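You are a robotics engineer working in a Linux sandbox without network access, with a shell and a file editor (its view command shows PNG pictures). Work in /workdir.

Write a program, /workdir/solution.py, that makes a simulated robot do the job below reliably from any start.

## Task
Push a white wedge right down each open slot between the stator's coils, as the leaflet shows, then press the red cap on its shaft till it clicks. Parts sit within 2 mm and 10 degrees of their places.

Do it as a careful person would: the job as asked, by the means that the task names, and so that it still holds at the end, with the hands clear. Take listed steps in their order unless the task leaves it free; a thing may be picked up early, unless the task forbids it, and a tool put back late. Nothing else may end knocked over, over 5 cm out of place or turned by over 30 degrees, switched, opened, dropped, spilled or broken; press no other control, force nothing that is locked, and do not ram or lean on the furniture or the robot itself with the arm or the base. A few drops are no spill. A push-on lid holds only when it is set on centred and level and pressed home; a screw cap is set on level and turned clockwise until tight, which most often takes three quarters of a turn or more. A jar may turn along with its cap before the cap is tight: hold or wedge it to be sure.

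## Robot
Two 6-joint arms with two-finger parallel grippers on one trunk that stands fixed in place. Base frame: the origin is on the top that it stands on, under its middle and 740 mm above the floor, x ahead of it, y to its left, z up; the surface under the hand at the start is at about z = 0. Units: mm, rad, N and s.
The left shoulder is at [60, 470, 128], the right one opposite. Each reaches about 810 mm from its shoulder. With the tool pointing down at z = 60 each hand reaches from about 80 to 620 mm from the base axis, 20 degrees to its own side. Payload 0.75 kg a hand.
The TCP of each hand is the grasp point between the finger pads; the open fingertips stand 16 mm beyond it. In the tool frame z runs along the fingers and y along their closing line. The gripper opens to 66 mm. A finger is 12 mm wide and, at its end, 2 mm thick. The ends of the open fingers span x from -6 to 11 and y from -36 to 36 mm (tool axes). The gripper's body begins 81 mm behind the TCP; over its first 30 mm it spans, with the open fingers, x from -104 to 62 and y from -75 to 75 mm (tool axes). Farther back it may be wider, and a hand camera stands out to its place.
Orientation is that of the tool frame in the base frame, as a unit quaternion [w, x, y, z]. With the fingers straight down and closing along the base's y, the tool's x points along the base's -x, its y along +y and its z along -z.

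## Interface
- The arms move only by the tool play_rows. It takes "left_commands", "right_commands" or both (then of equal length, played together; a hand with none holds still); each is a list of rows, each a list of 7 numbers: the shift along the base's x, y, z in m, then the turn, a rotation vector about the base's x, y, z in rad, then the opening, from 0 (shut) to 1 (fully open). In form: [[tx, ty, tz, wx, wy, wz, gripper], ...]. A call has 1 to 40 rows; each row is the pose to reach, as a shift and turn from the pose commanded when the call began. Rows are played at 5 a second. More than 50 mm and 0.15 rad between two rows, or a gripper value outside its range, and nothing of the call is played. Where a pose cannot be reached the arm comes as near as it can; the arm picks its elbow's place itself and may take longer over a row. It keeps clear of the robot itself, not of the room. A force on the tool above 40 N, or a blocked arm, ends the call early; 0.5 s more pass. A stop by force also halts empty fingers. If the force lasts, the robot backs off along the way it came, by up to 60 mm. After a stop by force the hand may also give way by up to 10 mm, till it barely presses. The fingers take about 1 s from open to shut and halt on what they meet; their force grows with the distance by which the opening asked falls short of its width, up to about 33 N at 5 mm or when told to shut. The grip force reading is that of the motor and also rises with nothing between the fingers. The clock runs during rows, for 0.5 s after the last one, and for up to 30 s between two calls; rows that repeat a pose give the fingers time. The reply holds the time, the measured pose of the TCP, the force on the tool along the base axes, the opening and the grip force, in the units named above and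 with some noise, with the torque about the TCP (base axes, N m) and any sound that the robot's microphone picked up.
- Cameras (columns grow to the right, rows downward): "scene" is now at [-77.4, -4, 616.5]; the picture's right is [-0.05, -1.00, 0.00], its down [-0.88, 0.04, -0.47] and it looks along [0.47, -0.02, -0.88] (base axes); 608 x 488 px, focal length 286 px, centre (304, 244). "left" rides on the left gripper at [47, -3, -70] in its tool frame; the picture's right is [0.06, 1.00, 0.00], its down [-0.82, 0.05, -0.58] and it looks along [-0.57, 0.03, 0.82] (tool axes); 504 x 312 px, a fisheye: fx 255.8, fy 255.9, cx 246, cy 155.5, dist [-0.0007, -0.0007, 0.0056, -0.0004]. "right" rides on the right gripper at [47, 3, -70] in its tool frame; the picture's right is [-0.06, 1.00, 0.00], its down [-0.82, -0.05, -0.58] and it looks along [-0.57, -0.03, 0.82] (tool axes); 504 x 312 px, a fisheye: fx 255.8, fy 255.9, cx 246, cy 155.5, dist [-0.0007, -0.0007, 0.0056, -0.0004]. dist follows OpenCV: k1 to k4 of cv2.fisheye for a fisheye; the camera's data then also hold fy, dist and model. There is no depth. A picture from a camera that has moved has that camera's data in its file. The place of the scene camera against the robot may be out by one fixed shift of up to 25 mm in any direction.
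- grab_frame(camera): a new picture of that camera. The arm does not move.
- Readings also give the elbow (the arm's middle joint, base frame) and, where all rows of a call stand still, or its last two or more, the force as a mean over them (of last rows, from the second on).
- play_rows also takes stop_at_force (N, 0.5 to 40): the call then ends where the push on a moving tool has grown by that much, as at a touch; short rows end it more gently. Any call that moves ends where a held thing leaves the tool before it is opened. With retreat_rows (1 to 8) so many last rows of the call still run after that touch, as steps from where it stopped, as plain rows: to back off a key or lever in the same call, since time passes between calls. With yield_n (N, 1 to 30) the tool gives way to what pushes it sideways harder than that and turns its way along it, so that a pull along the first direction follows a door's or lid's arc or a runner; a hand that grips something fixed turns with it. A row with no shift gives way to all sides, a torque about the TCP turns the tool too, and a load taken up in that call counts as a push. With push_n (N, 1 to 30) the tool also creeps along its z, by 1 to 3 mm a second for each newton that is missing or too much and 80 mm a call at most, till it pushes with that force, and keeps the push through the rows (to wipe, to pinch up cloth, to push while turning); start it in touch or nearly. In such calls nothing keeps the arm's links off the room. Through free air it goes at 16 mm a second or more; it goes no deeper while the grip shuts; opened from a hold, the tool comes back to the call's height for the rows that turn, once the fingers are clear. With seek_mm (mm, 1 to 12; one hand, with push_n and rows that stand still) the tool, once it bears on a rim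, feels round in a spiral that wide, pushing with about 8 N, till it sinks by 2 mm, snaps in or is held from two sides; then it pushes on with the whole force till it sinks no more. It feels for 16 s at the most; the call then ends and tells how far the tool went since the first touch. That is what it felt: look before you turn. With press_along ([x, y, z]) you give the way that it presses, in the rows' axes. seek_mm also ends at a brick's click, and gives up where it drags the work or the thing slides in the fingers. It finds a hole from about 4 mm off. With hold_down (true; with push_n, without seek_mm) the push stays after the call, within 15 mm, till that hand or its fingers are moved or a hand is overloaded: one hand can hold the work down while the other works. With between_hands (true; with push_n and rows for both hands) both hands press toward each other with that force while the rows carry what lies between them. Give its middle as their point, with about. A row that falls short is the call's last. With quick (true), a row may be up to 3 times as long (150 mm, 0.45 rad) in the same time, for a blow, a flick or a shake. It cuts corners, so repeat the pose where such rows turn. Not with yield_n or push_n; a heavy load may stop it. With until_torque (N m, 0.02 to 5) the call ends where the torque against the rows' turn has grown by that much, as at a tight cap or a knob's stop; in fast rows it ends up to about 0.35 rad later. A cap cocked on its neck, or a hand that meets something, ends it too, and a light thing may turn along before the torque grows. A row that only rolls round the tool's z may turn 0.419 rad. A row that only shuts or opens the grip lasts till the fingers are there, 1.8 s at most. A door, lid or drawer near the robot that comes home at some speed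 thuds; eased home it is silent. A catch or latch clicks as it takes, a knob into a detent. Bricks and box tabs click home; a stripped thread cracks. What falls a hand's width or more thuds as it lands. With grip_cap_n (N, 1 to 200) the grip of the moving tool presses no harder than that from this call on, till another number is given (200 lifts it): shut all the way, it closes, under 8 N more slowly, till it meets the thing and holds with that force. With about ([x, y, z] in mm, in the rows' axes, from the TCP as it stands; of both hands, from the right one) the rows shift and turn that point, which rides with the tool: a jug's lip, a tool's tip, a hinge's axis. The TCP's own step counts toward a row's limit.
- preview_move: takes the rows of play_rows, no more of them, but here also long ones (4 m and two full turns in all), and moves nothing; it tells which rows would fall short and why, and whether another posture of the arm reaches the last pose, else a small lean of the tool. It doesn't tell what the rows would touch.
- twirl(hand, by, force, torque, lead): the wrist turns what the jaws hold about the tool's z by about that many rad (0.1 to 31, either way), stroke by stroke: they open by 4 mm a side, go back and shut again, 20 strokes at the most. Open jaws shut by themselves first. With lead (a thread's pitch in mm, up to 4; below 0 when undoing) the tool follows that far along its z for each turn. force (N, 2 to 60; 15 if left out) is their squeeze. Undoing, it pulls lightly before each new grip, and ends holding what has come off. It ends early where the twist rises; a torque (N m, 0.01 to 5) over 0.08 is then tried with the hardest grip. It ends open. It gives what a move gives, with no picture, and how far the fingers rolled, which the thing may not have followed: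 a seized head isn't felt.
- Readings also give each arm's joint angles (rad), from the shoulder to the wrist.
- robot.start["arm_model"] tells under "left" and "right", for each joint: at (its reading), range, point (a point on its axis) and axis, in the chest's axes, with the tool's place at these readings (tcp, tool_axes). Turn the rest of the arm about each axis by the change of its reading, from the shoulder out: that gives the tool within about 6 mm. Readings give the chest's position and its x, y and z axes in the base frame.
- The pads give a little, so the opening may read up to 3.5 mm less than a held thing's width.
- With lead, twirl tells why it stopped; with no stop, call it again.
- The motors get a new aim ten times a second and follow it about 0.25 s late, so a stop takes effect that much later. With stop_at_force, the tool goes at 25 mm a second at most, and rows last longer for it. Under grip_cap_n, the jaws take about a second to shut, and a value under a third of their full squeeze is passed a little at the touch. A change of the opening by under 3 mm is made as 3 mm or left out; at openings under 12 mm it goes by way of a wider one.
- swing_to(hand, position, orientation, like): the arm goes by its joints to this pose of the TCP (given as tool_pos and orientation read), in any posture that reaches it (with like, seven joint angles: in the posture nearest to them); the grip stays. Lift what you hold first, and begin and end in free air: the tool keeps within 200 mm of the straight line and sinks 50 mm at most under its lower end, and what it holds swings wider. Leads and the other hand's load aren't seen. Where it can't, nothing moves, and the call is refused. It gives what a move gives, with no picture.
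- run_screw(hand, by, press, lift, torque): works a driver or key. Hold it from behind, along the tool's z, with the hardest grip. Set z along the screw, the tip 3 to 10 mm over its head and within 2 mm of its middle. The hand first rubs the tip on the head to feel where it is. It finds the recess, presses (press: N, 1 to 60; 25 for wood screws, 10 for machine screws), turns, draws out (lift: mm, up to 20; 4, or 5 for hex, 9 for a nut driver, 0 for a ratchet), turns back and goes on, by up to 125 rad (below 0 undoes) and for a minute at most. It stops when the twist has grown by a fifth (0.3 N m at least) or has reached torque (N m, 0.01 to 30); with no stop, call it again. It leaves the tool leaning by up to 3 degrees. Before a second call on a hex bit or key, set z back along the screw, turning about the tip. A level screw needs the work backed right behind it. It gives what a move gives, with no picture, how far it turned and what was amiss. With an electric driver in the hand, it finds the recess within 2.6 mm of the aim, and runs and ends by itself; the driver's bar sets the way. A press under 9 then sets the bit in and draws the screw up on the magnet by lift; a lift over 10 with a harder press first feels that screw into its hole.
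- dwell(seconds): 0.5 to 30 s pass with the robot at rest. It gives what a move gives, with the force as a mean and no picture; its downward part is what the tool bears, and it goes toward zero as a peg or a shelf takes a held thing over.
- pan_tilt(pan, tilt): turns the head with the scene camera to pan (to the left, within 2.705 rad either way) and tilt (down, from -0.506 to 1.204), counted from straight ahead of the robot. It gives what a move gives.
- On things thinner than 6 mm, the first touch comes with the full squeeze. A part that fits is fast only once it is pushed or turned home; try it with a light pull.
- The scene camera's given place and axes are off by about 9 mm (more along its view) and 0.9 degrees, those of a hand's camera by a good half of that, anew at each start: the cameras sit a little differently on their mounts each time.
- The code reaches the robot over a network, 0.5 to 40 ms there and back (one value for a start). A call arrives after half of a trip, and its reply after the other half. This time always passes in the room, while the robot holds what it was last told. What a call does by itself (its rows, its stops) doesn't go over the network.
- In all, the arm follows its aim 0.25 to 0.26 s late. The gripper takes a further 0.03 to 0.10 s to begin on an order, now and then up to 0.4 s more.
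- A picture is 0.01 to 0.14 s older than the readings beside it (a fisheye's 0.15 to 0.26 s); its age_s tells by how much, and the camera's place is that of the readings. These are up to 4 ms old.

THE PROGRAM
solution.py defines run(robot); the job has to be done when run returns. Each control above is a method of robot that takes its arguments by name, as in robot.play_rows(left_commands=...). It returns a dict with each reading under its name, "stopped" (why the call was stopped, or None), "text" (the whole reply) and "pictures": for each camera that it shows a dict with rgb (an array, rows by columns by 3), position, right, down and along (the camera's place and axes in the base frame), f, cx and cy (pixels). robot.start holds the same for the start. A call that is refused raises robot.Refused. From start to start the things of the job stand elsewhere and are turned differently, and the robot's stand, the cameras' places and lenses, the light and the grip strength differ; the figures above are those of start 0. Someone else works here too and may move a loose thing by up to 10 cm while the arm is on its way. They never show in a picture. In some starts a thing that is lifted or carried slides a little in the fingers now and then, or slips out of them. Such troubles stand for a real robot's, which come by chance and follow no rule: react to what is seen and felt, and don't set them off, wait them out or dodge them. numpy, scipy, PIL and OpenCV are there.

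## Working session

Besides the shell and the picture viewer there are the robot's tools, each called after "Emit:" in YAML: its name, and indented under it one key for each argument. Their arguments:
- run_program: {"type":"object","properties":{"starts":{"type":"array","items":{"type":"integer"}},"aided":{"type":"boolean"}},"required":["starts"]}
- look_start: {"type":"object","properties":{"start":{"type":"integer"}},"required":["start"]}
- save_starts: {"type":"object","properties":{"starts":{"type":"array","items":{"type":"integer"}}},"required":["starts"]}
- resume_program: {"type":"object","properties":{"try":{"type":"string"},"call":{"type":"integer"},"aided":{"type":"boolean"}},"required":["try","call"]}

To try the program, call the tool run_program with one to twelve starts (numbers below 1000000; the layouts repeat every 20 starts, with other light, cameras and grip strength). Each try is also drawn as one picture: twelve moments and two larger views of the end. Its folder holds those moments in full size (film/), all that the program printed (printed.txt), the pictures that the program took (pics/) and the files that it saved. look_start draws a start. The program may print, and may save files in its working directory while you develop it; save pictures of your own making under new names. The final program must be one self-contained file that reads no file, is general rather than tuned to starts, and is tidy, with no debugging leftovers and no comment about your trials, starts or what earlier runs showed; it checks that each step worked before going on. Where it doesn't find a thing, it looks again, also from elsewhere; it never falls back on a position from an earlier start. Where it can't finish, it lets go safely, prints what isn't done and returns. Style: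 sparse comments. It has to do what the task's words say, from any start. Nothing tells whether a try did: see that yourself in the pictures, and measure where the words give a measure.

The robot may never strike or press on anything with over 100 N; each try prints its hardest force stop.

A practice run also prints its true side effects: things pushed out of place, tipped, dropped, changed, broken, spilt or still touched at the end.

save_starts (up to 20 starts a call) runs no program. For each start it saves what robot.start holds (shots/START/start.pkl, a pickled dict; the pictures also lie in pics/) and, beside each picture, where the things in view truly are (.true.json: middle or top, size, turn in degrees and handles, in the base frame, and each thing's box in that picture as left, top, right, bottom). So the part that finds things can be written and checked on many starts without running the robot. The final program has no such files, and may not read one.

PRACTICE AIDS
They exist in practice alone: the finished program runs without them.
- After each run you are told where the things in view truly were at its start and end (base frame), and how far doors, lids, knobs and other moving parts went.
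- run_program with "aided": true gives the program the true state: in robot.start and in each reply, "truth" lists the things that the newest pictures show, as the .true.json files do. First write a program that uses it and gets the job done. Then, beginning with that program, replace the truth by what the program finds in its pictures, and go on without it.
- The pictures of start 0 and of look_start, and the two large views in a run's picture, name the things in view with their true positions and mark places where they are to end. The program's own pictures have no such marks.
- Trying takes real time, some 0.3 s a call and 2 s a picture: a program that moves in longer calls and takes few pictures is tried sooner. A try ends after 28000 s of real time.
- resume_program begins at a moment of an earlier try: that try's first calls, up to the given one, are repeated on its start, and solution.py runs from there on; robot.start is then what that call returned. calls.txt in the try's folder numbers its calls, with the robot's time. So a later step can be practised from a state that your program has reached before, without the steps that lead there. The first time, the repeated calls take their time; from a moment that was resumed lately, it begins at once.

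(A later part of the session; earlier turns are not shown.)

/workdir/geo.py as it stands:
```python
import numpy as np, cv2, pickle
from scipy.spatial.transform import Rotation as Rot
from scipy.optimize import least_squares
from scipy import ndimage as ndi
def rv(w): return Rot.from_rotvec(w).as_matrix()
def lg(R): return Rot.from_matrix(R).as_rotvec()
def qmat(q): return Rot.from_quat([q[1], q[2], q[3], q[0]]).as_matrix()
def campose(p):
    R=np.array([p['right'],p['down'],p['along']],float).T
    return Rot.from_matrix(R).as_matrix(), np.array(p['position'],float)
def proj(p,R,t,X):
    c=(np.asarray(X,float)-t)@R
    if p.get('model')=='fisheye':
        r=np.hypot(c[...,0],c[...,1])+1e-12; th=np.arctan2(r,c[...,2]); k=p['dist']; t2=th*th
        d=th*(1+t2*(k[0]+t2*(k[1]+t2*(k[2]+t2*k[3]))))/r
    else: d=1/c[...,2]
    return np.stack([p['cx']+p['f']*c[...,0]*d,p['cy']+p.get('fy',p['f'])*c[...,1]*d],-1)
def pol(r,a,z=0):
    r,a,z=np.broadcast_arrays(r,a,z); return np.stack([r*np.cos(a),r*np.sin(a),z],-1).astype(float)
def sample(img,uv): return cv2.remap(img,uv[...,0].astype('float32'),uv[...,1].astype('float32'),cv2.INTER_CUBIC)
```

View /workdir/pics/a.png

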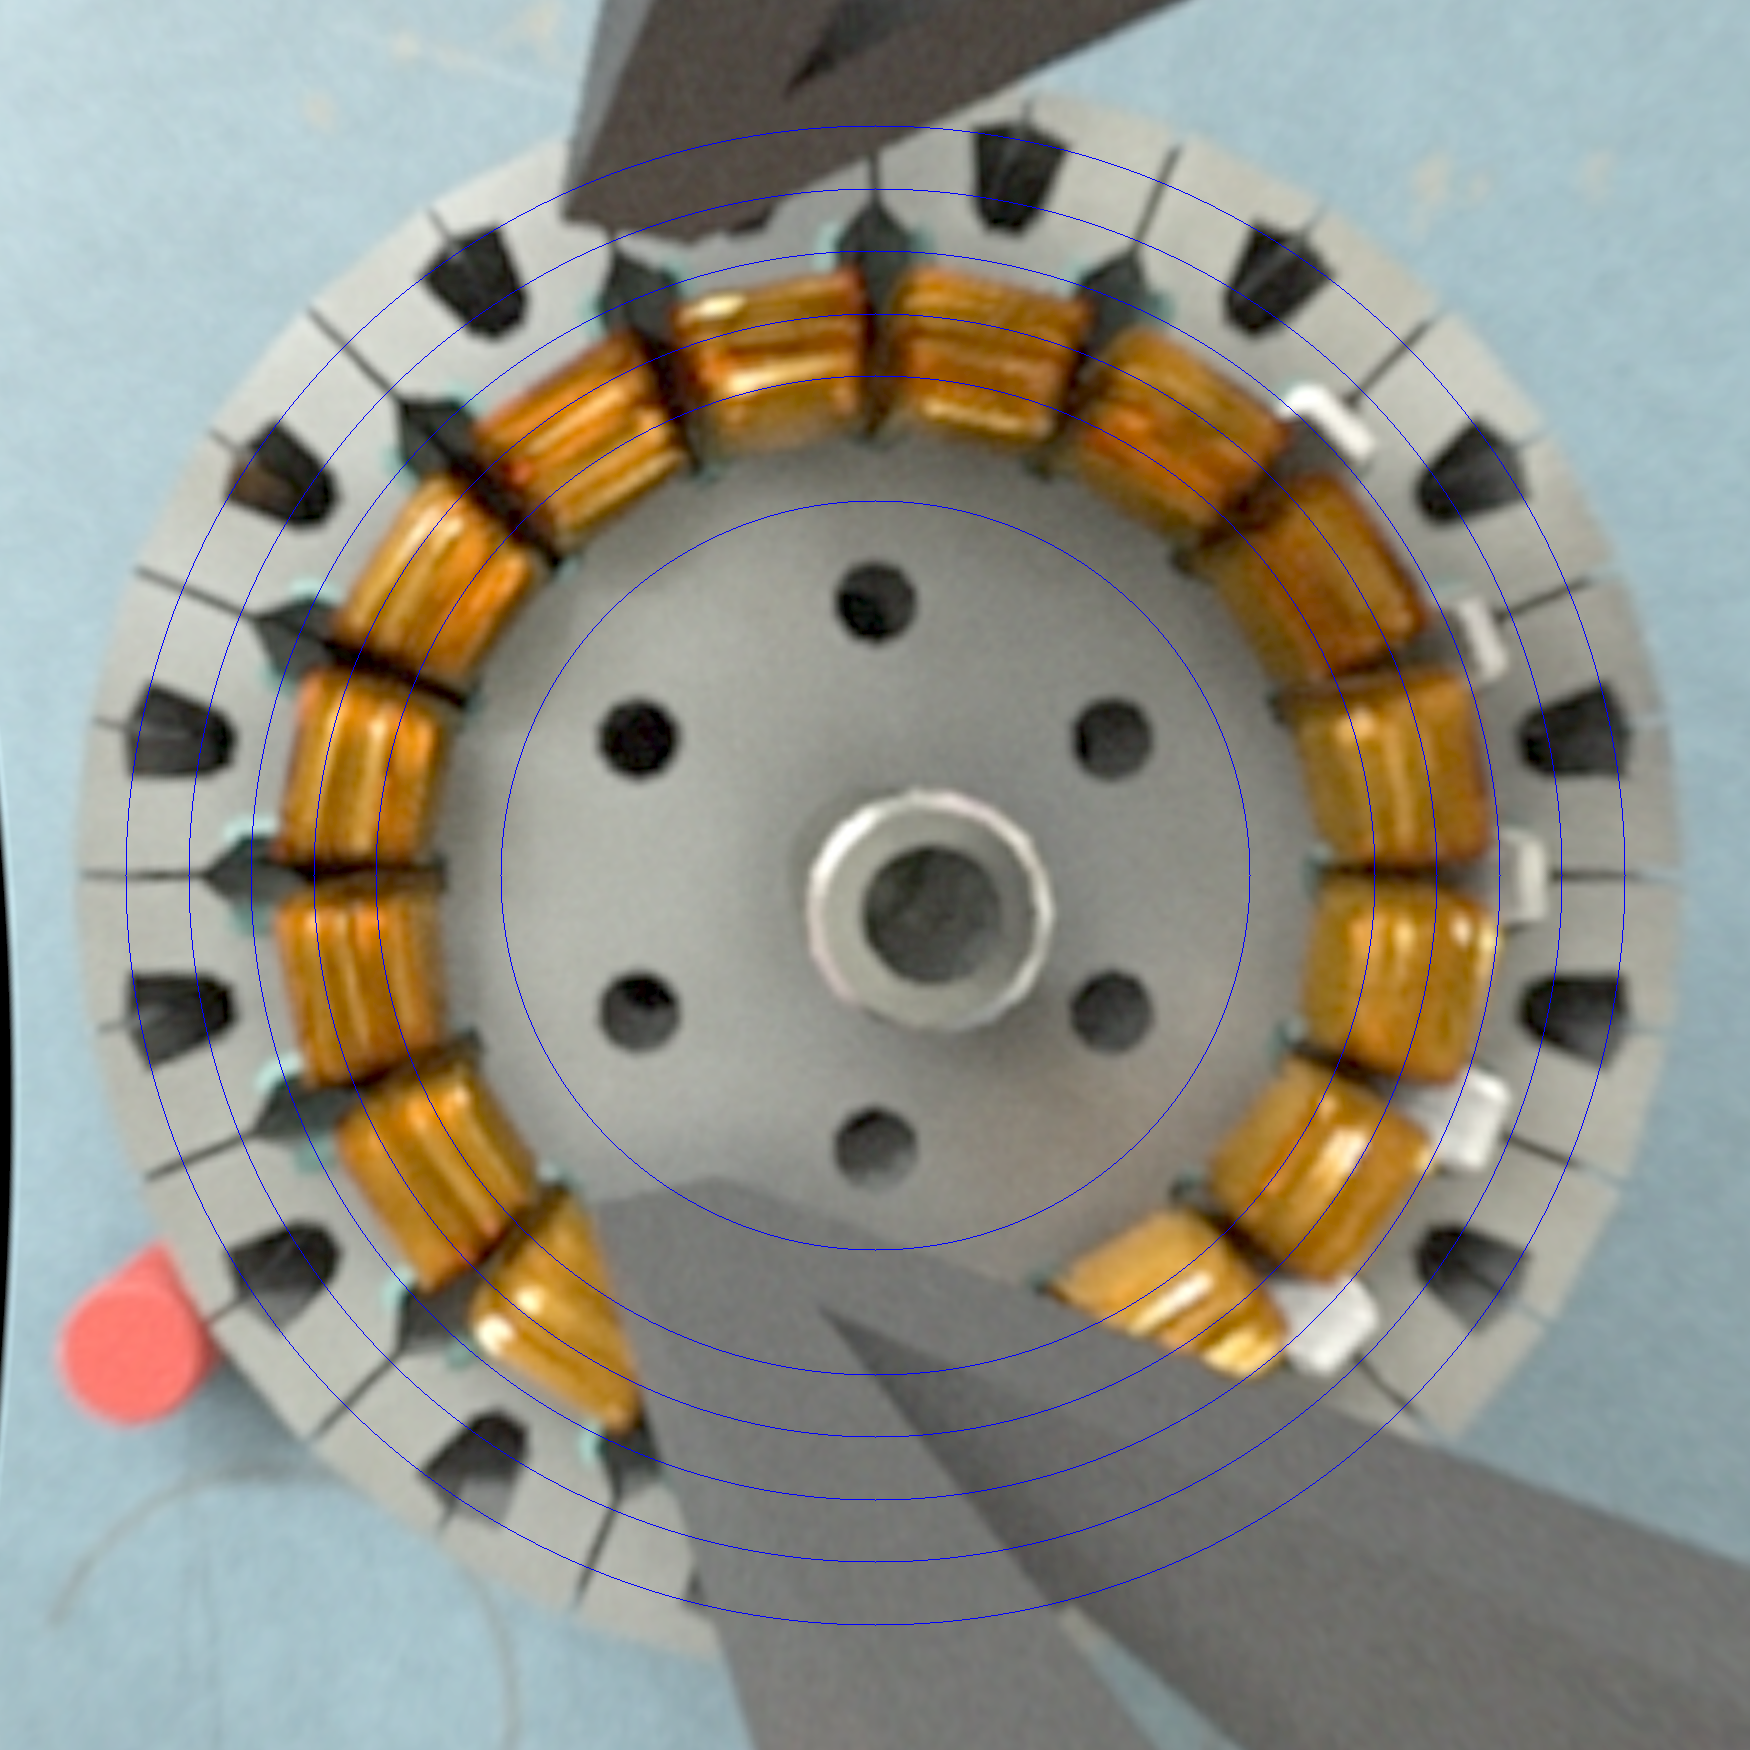

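```bash
cd /workdir && cat > solution.py <<'E'
import numpy as np, pickle
from scipy.spatial.transform import Rotation as Rot
DOWN = np.diag([-1.0, 1.0, -1.0])
def qmat(q): return Rot.from_quat([q[1], q[2], q[3], q[0]]).as_matrix()
def rz(a): return Rot.from_rotvec([0,0,a]).as_matrix()
def ry(a): return Rot.from_rotvec([0,a,0]).as_matrix()
LOG=[]
class Arm:
    def __init__(s, robot, side):
        s.robot, s.side = robot, side
        s.r = robot.start
        s.cp = np.array(s.r[side+'_tool_pos']); s.cR = DOWN; s.g = 1.0
    def move(s, p, R, g=None, hold=1, **kw):
        g = s.g if g is None else g
        d = np.array(p,float)-s.cp; w = Rot.from_matrix(R@s.cR.T).as_rotvec()
        n = int(max(1, np.ceil(np.linalg.norm(d)/30), np.ceil(np.linalg.norm(w)/0.12)))
        rows=[[*(d*k/n/1000), *(w*k/n), g] for k in range(1,n+1)]
        rows+= [rows[-1]]*hold
        s.r = s.robot.play_rows(**{s.side+'_commands':[[float(x) for x in r] for r in rows]}, **kw)
        s.cp=np.array(p,float); s.cR=R; s.g=g
        LOG.append(dict(side=s.side,cp=s.cp,cR=R,g=g,r=s.r))
        if 'reach' in s.r['text'] or s.r['stopped']: print(s.r['text'])
    def pic(s,tag):
        r=s.robot.grab_frame(camera=s.side); LOG[-1]['pic']=r['pictures'][s.side]; LOG[-1]['tag']=tag
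def run(robot):
    L,Rr=Arm(robot,'left'),Arm(robot,'right')
    Rr.move([258,-280,300],DOWN)
    p=np.array([230,0,160.])
    L.move(p+[0,0,50],DOWN); L.pic('a')
    L.move(p,DOWN); L.pic('a')
    for ax in range(3):
        for i,v in enumerate(list(range(2,17,2))+list(range(14,-1,-2))):
            L.move(p+np.eye(3)[ax]*v*(1.5 if ax==2 else 1),DOWN); L.pic('s%d'%ax)
    for i in range(4):
        L.move(p,DOWN,hold=10); L.pic('creep')
    for a in (0,-22.5,-45,-67.5,-90,-112.5,-135,-180,-135,-90,-45,0,45,90):
        a=np.radians(a)
        L.move(np.array([260,0,160])+rz(a)@[-50,0,0],rz(a)@DOWN); L.pic('rot')
    L.move([200,150,150],DOWN,hold=3); L.pic('g')
    for g in (0.75,0.5,0.3,0.2,0.106,0.045,0):
        L.move([200,150,150],DOWN,g,hold=6); L.pic('g')
    pickle.dump((robot.start,LOG),open('log.pkl','wb'))
E
```

```text
(no output)
```

Emit:
run_program:
  starts: [0,1,5]
  aided: true

```text
start 0: the program ran to its end; ended at 113 s after 153 calls; force stops 2, the hardest at 48 N; side effects: wg stator is still touched; picture: runs/004_start0/film.png
truly, at the start (base frame, mm): hard slot wedge middle [166.0, 273.0, 22.0], turned -113.0 degrees; hard slot wedge middle [203.0, 257.0, 22.0], turned -113.0 degrees; hard slot wedge middle [240.0, 241.0, 22.0], turned -113.0 degrees; hard slot wedge middle [276.0, 226.0, 22.0], turned -113.0 degrees; hard slot wedge middle [313.0, 210.0, 22.0], turned -113.0 degrees; hard slot wedge middle [350.0, 194.0, 22.0], turned -113.0 degrees; hard slot wedge middle [113.0, -254.0, 22.0], turned -81.0 degrees; hard slot wedge middle [152.0, -248.0, 22.0], turned -81.0 degrees; hard slot wedge middle [192.0, -242.0, 22.0], turned -81.0 degrees; hard slot wedge middle [231.0, -236.0, 22.0],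 turned -81.0 degrees; hard slot wedge middle [271.0, -230.0, 22.0], turned -81.0 degrees; shaft cap middle [161.0, -77.0, 12.0], turned -105.0 degrees; half-wedged stator middle [260.0, 0.0, 74.0], turned -90.0 degrees; wedge holder middle [212.0, -239.0, 8.0], turned -81.0 degrees; wedge holder middle [258.0, 234.0, 8.0], turned -113.0 degrees; wedging leaflet middle [567.0, 37.0, 133.0], turned -100.0 degrees
truly, at the end (base frame, mm): hard slot wedge middle [203.0, 257.0, 22.0], turned -113.0 degrees; hard slot wedge middle [240.0, 241.0, 22.0], turned -113.0 degrees; hard slot wedge middle [350.0, 194.0, 22.0], turned -113.0 degrees; hard slot wedge middle [113.0, -254.0, 22.0], turned -81.0 degrees; hard slot wedge middle [152.0, -248.0, 22.0], turned -81.0 degrees; hard slot wedge middle [192.0, -242.0, 22.0], turned -81.0 degrees; shaft cap middle [161.0, -77.0, 12.0], turned -105.0 degrees; half-wedged stator middle [260.0, 1.0, 74.0], turned -90.0 degrees; wedge holder middle [258.0, 234.0, 8.0], turned -113.0 degrees; wedge holder middle [212.0, -239.0, 8.0], turned -81.0 degrees; wedging leaflet middle [567.0, 37.0, 133.0], turned -100.0 degrees
time_s: 89.8
left_tool_pos: [241.1, 21.0, 146.1]
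left_orientation: [0.008, -0.452, 0.892, -0.001]
left_contact_force: [-4.4, 14.2, -6.3]
left_wrist_torque: [-0.2, -0.03, -0.05]
left_finger_gap: 66.0
left_finger_force: 0.1
left_joint angles: [1.194, 0.456, 0.0, 1.199, -0.016, 1.487, 2.131]
left_elbow: [127.9, 297.0, 371.2]
right_tool_pos: [259.5, -280.1, 302.8]
right_orientation: [-0.007, 0.0, 1.0, -0.007]
right_contact_force: [-2.5, -2.1, -3.8]
right_wrist_torque: [0.12, -0.06, 0.0]
right_finger_gap: 66.0
right_finger_force: 0.2
right_joint angles: [0.761, -0.237, 0.0, 1.578, 0.0, 1.822, 0.759]
right_elbow: [51.0, -479.0, 434.1]
left joints allow a turn about the tool's z of: [5.061, -0.873]
chest position: [-0.1, 0.2, 128.0]
chest axes: [[1.0, 0.0, 0.0], [0.0, 1.0, 0.0], [0.0, 0.0, 1.0]]
head pan, tilt: [-0.049, 1.075]
stops so far: 1, the hardest at 43 N
stopped in row 7 (left hand): the force on the tool passed its limit at 43 N (the readings are from after the stop); the commanded pose is now the measured one
time_s: 108.9
left_tool_pos: [264.1, 13.5, 152.2]
left_orientation: [0.021, -0.468, 0.883, -0.036]
left_contact_force: [-0.6, 5.4, -6.7]
left_mean force: [23.64, -28.95, 2.9]
left_wrist_torque: [0.28, 0.26, 0.01]
left_finger_gap: 13.8
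left_finger_force: 25.1
left_joint angles: [1.168, 0.463, 0.0, 1.171, -0.045, 1.442, 2.149]
left_elbow: [133.0, 298.0, 370.0]
right_tool_pos: [259.5, -280.1, 302.8]
right_orientation: [-0.007, 0.0, 1.0, -0.007]
right_contact_force: [-3.0, -2.5, -5.0]
right_mean force: [-2.56, -2.19, -3.7]
right_wrist_torque: [0.12, -0.06, 0.01]
right_finger_gap: 66.0
right_finger_force: 0.0
right_joint angles: [0.759, -0.237, 0.0, 1.576, 0.0, 1.822, 0.759]
right_elbow: [51.0, -479.0, 434.1]
left joints allow a turn about the tool's z of: [5.061, -0.873]
chest position: [-0.1, 0.2, 128.0]
chest axes: [[1.0, 0.0, -0.0001], [0.0, 1.0, 0.0], [0.0001, 0.0, 1.0]]
head pan, tilt: [-0.049, 1.075]
stops so far: 2, the hardest at 48 N
stopped in row 1 (left hand): the force on the tool passed its limit at 48 N (the readings are from after the stop); the commanded pose is now the measured one

start 1: the program ran to its end; ended at 104 s after 153 calls; force stops 2, the hardest at 51 N; side effects: none; picture: runs/004_start1/film.png
truly, at the start (base frame, mm): hard slot wedge middle [178.0, 214.0, 22.0], turned -114.0 degrees; hard slot wedge middle [214.0, 198.0, 22.0], turned -114.0 degrees; hard slot wedge middle [251.0, 182.0, 22.0], turned -114.0 degrees; hard slot wedge middle [288.0, 166.0, 22.0], turned -114.0 degrees; hard slot wedge middle [324.0, 150.0, 22.0], turned -114.0 degrees; hard slot wedge middle [361.0, 134.0, 22.0], turned -114.0 degrees; hard slot wedge middle [82.0, -231.0, 22.0], turned -85.0 degrees; hard slot wedge middle [122.0, -227.0, 22.0], turned -85.0 degrees; hard slot wedge middle [161.0, -223.0, 22.0], turned -85.0 degrees; hard slot wedge middle [201.0, -219.0, 22.0], turned -85.0 degrees; hard slot wedge middle [241.0, -215.0, 22.0],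 turned -85.0 degrees; shaft cap middle [109.0, 7.0, 12.0], turned -78.0 degrees; half-wedged stator middle [260.0, 0.0, 74.0], turned -90.0 degrees; wedge holder middle [269.0, 174.0, 8.0], turned -114.0 degrees; wedge holder middle [181.0, -221.0, 8.0], turned -85.0 degrees; wedging leaflet middle [567.0, 52.0, 133.0], turned -98.0 degrees
truly, at the end (base frame, mm): hard slot wedge middle [178.0, 214.0, 22.0], turned -114.0 degrees; hard slot wedge middle [214.0, 198.0, 22.0], turned -114.0 degrees; hard slot wedge middle [324.0, 150.0, 22.0], turned -114.0 degrees; hard slot wedge middle [361.0, 134.0, 22.0], turned -114.0 degrees; hard slot wedge middle [82.0, -231.0, 22.0], turned -85.0 degrees; hard slot wedge middle [122.0, -227.0, 22.0], turned -85.0 degrees; hard slot wedge middle [161.0, -223.0, 22.0], turned -85.0 degrees; hard slot wedge middle [201.0, -219.0, 22.0], turned -85.0 degrees; hard slot wedge middle [241.0, -215.0, 22.0], turned -85.0 degrees; shaft cap middle [109.0, 7.0, 12.0], turned -78.0 degrees; half-wedged stator middle [260.0, 1.0, 74.0], turned -90.0 degrees; wedge holder middle [269.0, 174.0, 8.0], turned -114.0 degrees; wedge holder middle [181.0, -221.0, 8.0], turned -85.0 degrees; wedging leaflet middle [567.0, 52.0, 133.0], turned -98.0 degrees
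]
chest position: [0.0, -0.1, 128.3]
chest axes: [[1.0, 0.0, -0.0001], [0.0, 1.0, 0.0], [0.0001, 0.0, 1.0]]
head pan, tilt: [0.127, 1.201]
stops so far: 1, the hardest at 47 N
stopped in row 7 (left hand): the force on the tool passed its limit at 47 N (the readings are from after the stop); the commanded pose is now the measured one
time_s: 96.2
left_tool_pos: [251.7, 10.2, 145.5]
left_orientation: [0.007, -0.443, 0.896, -0.027]
left_contact_force: [-1.0, 2.0, -3.1]
left_mean force: [10.6, -14.04, -12.82]
left_wrist_torque: [-0.31, -0.27, -0.08]
left_finger_gap: 36.1
left_finger_force: 0.9
left_joint angles: [1.183, 0.469, 0.0, 1.182, -0.017, 1.44, 2.101]
left_elbow: [130.9, 294.9, 369.0]
right_tool_pos: [258.8, -277.8, 299.5]
right_orientation: [-0.008, -0.001, 1.0, -0.006]
right_contact_force: [-2.2, -1.0, -3.3]
right_mean force: [-1.77, -1.7, -3.01]
right_wrist_torque: [0.08, -0.16, 0.0]
right_finger_gap: 66.0
right_finger_force: 0.0
right_joint angles: [0.766, -0.236, 0.0, 1.587, 0.003, 1.812, 0.764]
right_elbow: [51.0, -479.1, 434.0]
left joints allow a turn about the tool's z of: [5.061, -0.873]
chest position: [0.0, -0.1, 128.3]
chest axes: [[1.0, 0.0, 0.0], [0.0, 1.0, 0.0], [0.0, 0.0, 1.0]]
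head pan, tilt: [0.127, 1.201]
stops so far: 2, the hardest at 51 N
stopped in row 1 (left hand): the force on the tool passed its limit at 51 N (the readings are from after the stop); the commanded pose is now the measured one
time_s: 103.7
left_tool_pos: [251.8, 10.9, 146.7]
left_orientation: [0.008, -0.445, 0.895, -0.025]
left_contact_force: [-2.7, 5.7, -3.6]
left_mean force: [5.08, -10.51, 0.76]
left_wrist_torque: [-0.08, 0.02, 0.01]
left_finger_gap: 0.0
left_finger_force: 0.0
left_joint angles: [1.183, 0.469, 0.0, 1.176, -0.019, 1.449, 2.107]
left_elbow: [131.0, 295.2, 368.9]
right_tool_pos: [258.8, -277.9, 299.5]
right_orientation: [-0.008, -0.001, 1.0, -0.006]
right_contact_force: [-3.3, -0.6, -2.7]
right_mean force: [-1.97, -0.59, -2.5]
right_wrist_torque: [0.02, -0.13, -0.03]
right_finger_gap: 66.0
right_finger_force: 0.0
right_joint angles: [0.766, -0.236, 0.0, 1.587, 0.003, 1.812, 0.764]
right_elbow: [51.0, -479.1, 434.0]
left joints allow a turn about the tool's z of: [5.061, -0.873]
chest position: [0.0, -0.1, 128.3]
chest axes: [[1.0, 0.0, 0.0], [0.0, 1.0, 0.0], [0.0, 0.0, 1.0]]
head pan, tilt: [0.127, 1.201]
stops so far: 2, the hardest at 51 N
stopped in row 2 (left hand): the held thing left the tool; the commanded pose is now the measured one

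start 5: the program ran to its end; ended at 103 s after 153 calls; force stops 1, the hardest at 50 N; side effects: none; picture: runs/004_start5/film.png
truly, at the start (base frame, mm): hard slot wedge middle [121.0, 229.0, 22.0], turned -119.0 degrees; hard slot wedge middle [156.0, 210.0, 22.0], turned -119.0 degrees; hard slot wedge middle [191.0, 190.0, 22.0], turned -119.0 degrees; hard slot wedge middle [226.0, 171.0, 22.0], turned -119.0 degrees; hard slot wedge middle [261.0, 152.0, 22.0], turned -119.0 degrees; hard slot wedge middle [296.0, 132.0, 22.0], turned -119.0 degrees; hard slot wedge middle [127.0, -225.0, 22.0], turned -95.0 degrees; hard slot wedge middle [166.0, -229.0, 22.0], turned -95.0 degrees; hard slot wedge middle [206.0, -232.0, 22.0], turned -95.0 degrees; hard slot wedge middle [246.0, -235.0, 22.0], turned -95.0 degrees; hard slot wedge middle [286.0, -238.0, 22.0], turned -95.0 degrees; shaft cap middle [140.0, -141.0, 12.0], turned 4.0 degrees; half-wedged stator middle [260.0, 0.0, 74.0], turned -90.0 degrees; wedge holder middle [226.0, -233.0, 8.0], turned -95.0 degrees; wedge holder middle [208.0, 181.0, 8.0], turned -119.0 degrees; wedging leaflet middle [526.0, 40.0, 133.0], turned -81.0 degrees
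truly, at the end (base frame, mm): hard slot wedge middle [121.0, 229.0, 22.0], turned -119.0 degrees; hard slot wedge middle [156.0, 210.0, 22.0], turned -119.0 degrees; hard slot wedge middle [191.0, 190.0, 22.0], turned -119.0 degrees; hard slot wedge middle [226.0, 171.0, 22.0], turned -119.0 degrees; hard slot wedge middle [127.0, -225.0, 22.0], turned -95.0 degrees; hard slot wedge middle [166.0, -229.0, 22.0], turned -95.0 degrees; hard slot wedge middle [206.0, -232.0, 22.0], turned -95.0 degrees; shaft cap middle [140.0, -141.0, 12.0], turned 4.0 degrees; half-wedged stator middle [259.0, 0.0, 74.0], turned -90.0 degrees; wedge holder middle [208.0, 181.0, 8.0], turned -119.0 degrees; wedging leaflet middle [526.0, 40.0, 133.0], turned -81.0 degrees; wedge holder middle [226.0, -233.0, 8.0], turned -95.0 degrees
time_s: 88.3
left_tool_pos: [244.9, 28.5, 145.7]
left_orientation: [0.011, -0.424, 0.906, -0.012]
left_contact_force: [0.6, 2.9, -6.9]
left_wrist_torque: [-0.27, -0.17, -0.07]
left_finger_gap: 65.9
left_finger_force: 0.3
left_joint angles: [1.185, 0.415, 0.0, 1.265, -0.023, 1.436, 2.063]
left_elbow: [126.0, 306.9, 378.0]
right_tool_pos: [258.6, -278.0, 299.4]
right_orientation: [-0.008, 0.0, 1.0, -0.008]
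right_contact_force: [-2.3, -1.7, -4.8]
right_wrist_torque: [0.13, -0.09, 0.03]
right_finger_gap: 65.9
right_finger_force: 0.0
right_joint angles: [0.768, -0.236, 0.0, 1.587, 0.0, 1.813, 0.768]
right_elbow: [50.9, -477.9, 434.1]
left joints allow a turn about the tool's z of: [5.061, -0.873]
chest position: [0.0, -0.0, 127.9]
chest axes: [[1.0, 0.0, -0.0001], [0.0, 1.0, 0.0], [0.0001, 0.0, 1.0]]
head pan, tilt: [-0.194, 1.201]
stops so far: 1, the hardest at 50 N
stopped in row 8 (left hand): the force on the tool passed its limit at 50 N (the readings are from after the stop); the commanded pose is now the measured one
```

```bash
ls /workdir/runs
```

```text
002_start1
003_start0
004_start0
004_start1
004_start5
```

```bash
cd /workdir && cat >> m1.py <<'E'
gr=np.arange(42,66,.025); gt=np.arange(-8,18,.025)
acc=[]
for k in (4,5,6,7,8,9,10):
  for sg in (1,-1):
    U,V=np.meshgrid(gr,gt); an=k*np.pi/8
    X=np.stack([U*np.cos(an)-sg*V*np.sin(an),U*np.sin(an)+sg*V*np.cos(an),0*U],-1)
    acc.append(sample(p['rgb'],proj(p,R,t,X)))
a=np.median(acc,0); a=(255*(a/255.)**0.7).astype('uint8')
acc=[]
gt2=np.arange(-13,13,.025)
for k in (-2,-1,0,1,2,3,5,6,7,8,9,10):
  for sg in (1,-1):
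    U,V=np.meshgrid(gr,gt2); an=(k+.5)*np.pi/8
    X=np.stack([U*np.cos(an)-sg*V*np.sin(an),U*np.sin(an)+sg*V*np.cos(an),0*U],-1)
    acc.append(sample(p['rgb'],proj(p,R,t,X)))
b=np.median(acc,0); b=(255*(b/255.)**0.7).astype('uint8')
for im,g0 in((a,-8),(b,-13)):
  for i in range(0,1040,40):
    for j in range(0,960,40): cv2.circle(im,(j,i),1,(255,0,0),-1)
    cv2.putText(im,str(g0+i//40),(2,i+4),0,.4,(0,0,255))
  for j in range(0,960,40): cv2.putText(im,str(42+j//40),(j-8,1030),0,.4,(0,0,255))
Image.fromarray(np.hstack([a,b])).save('pics/a.png')
E
python3 m1.py
```

```text
[ 2.10114625e-03 -3.31004350e-02  1.64227494e-02 -5.03675170e+00
 -3.11195265e+00 -1.16642050e+01  5.71093956e+01  2.17850470e+01
  4.82305976e-02  2.74721447e+01] [ 0.12038681 -1.89651523  0.94095423] 0.3947989829801904
[-12.1367517    8.38804735 103.73579501]
```

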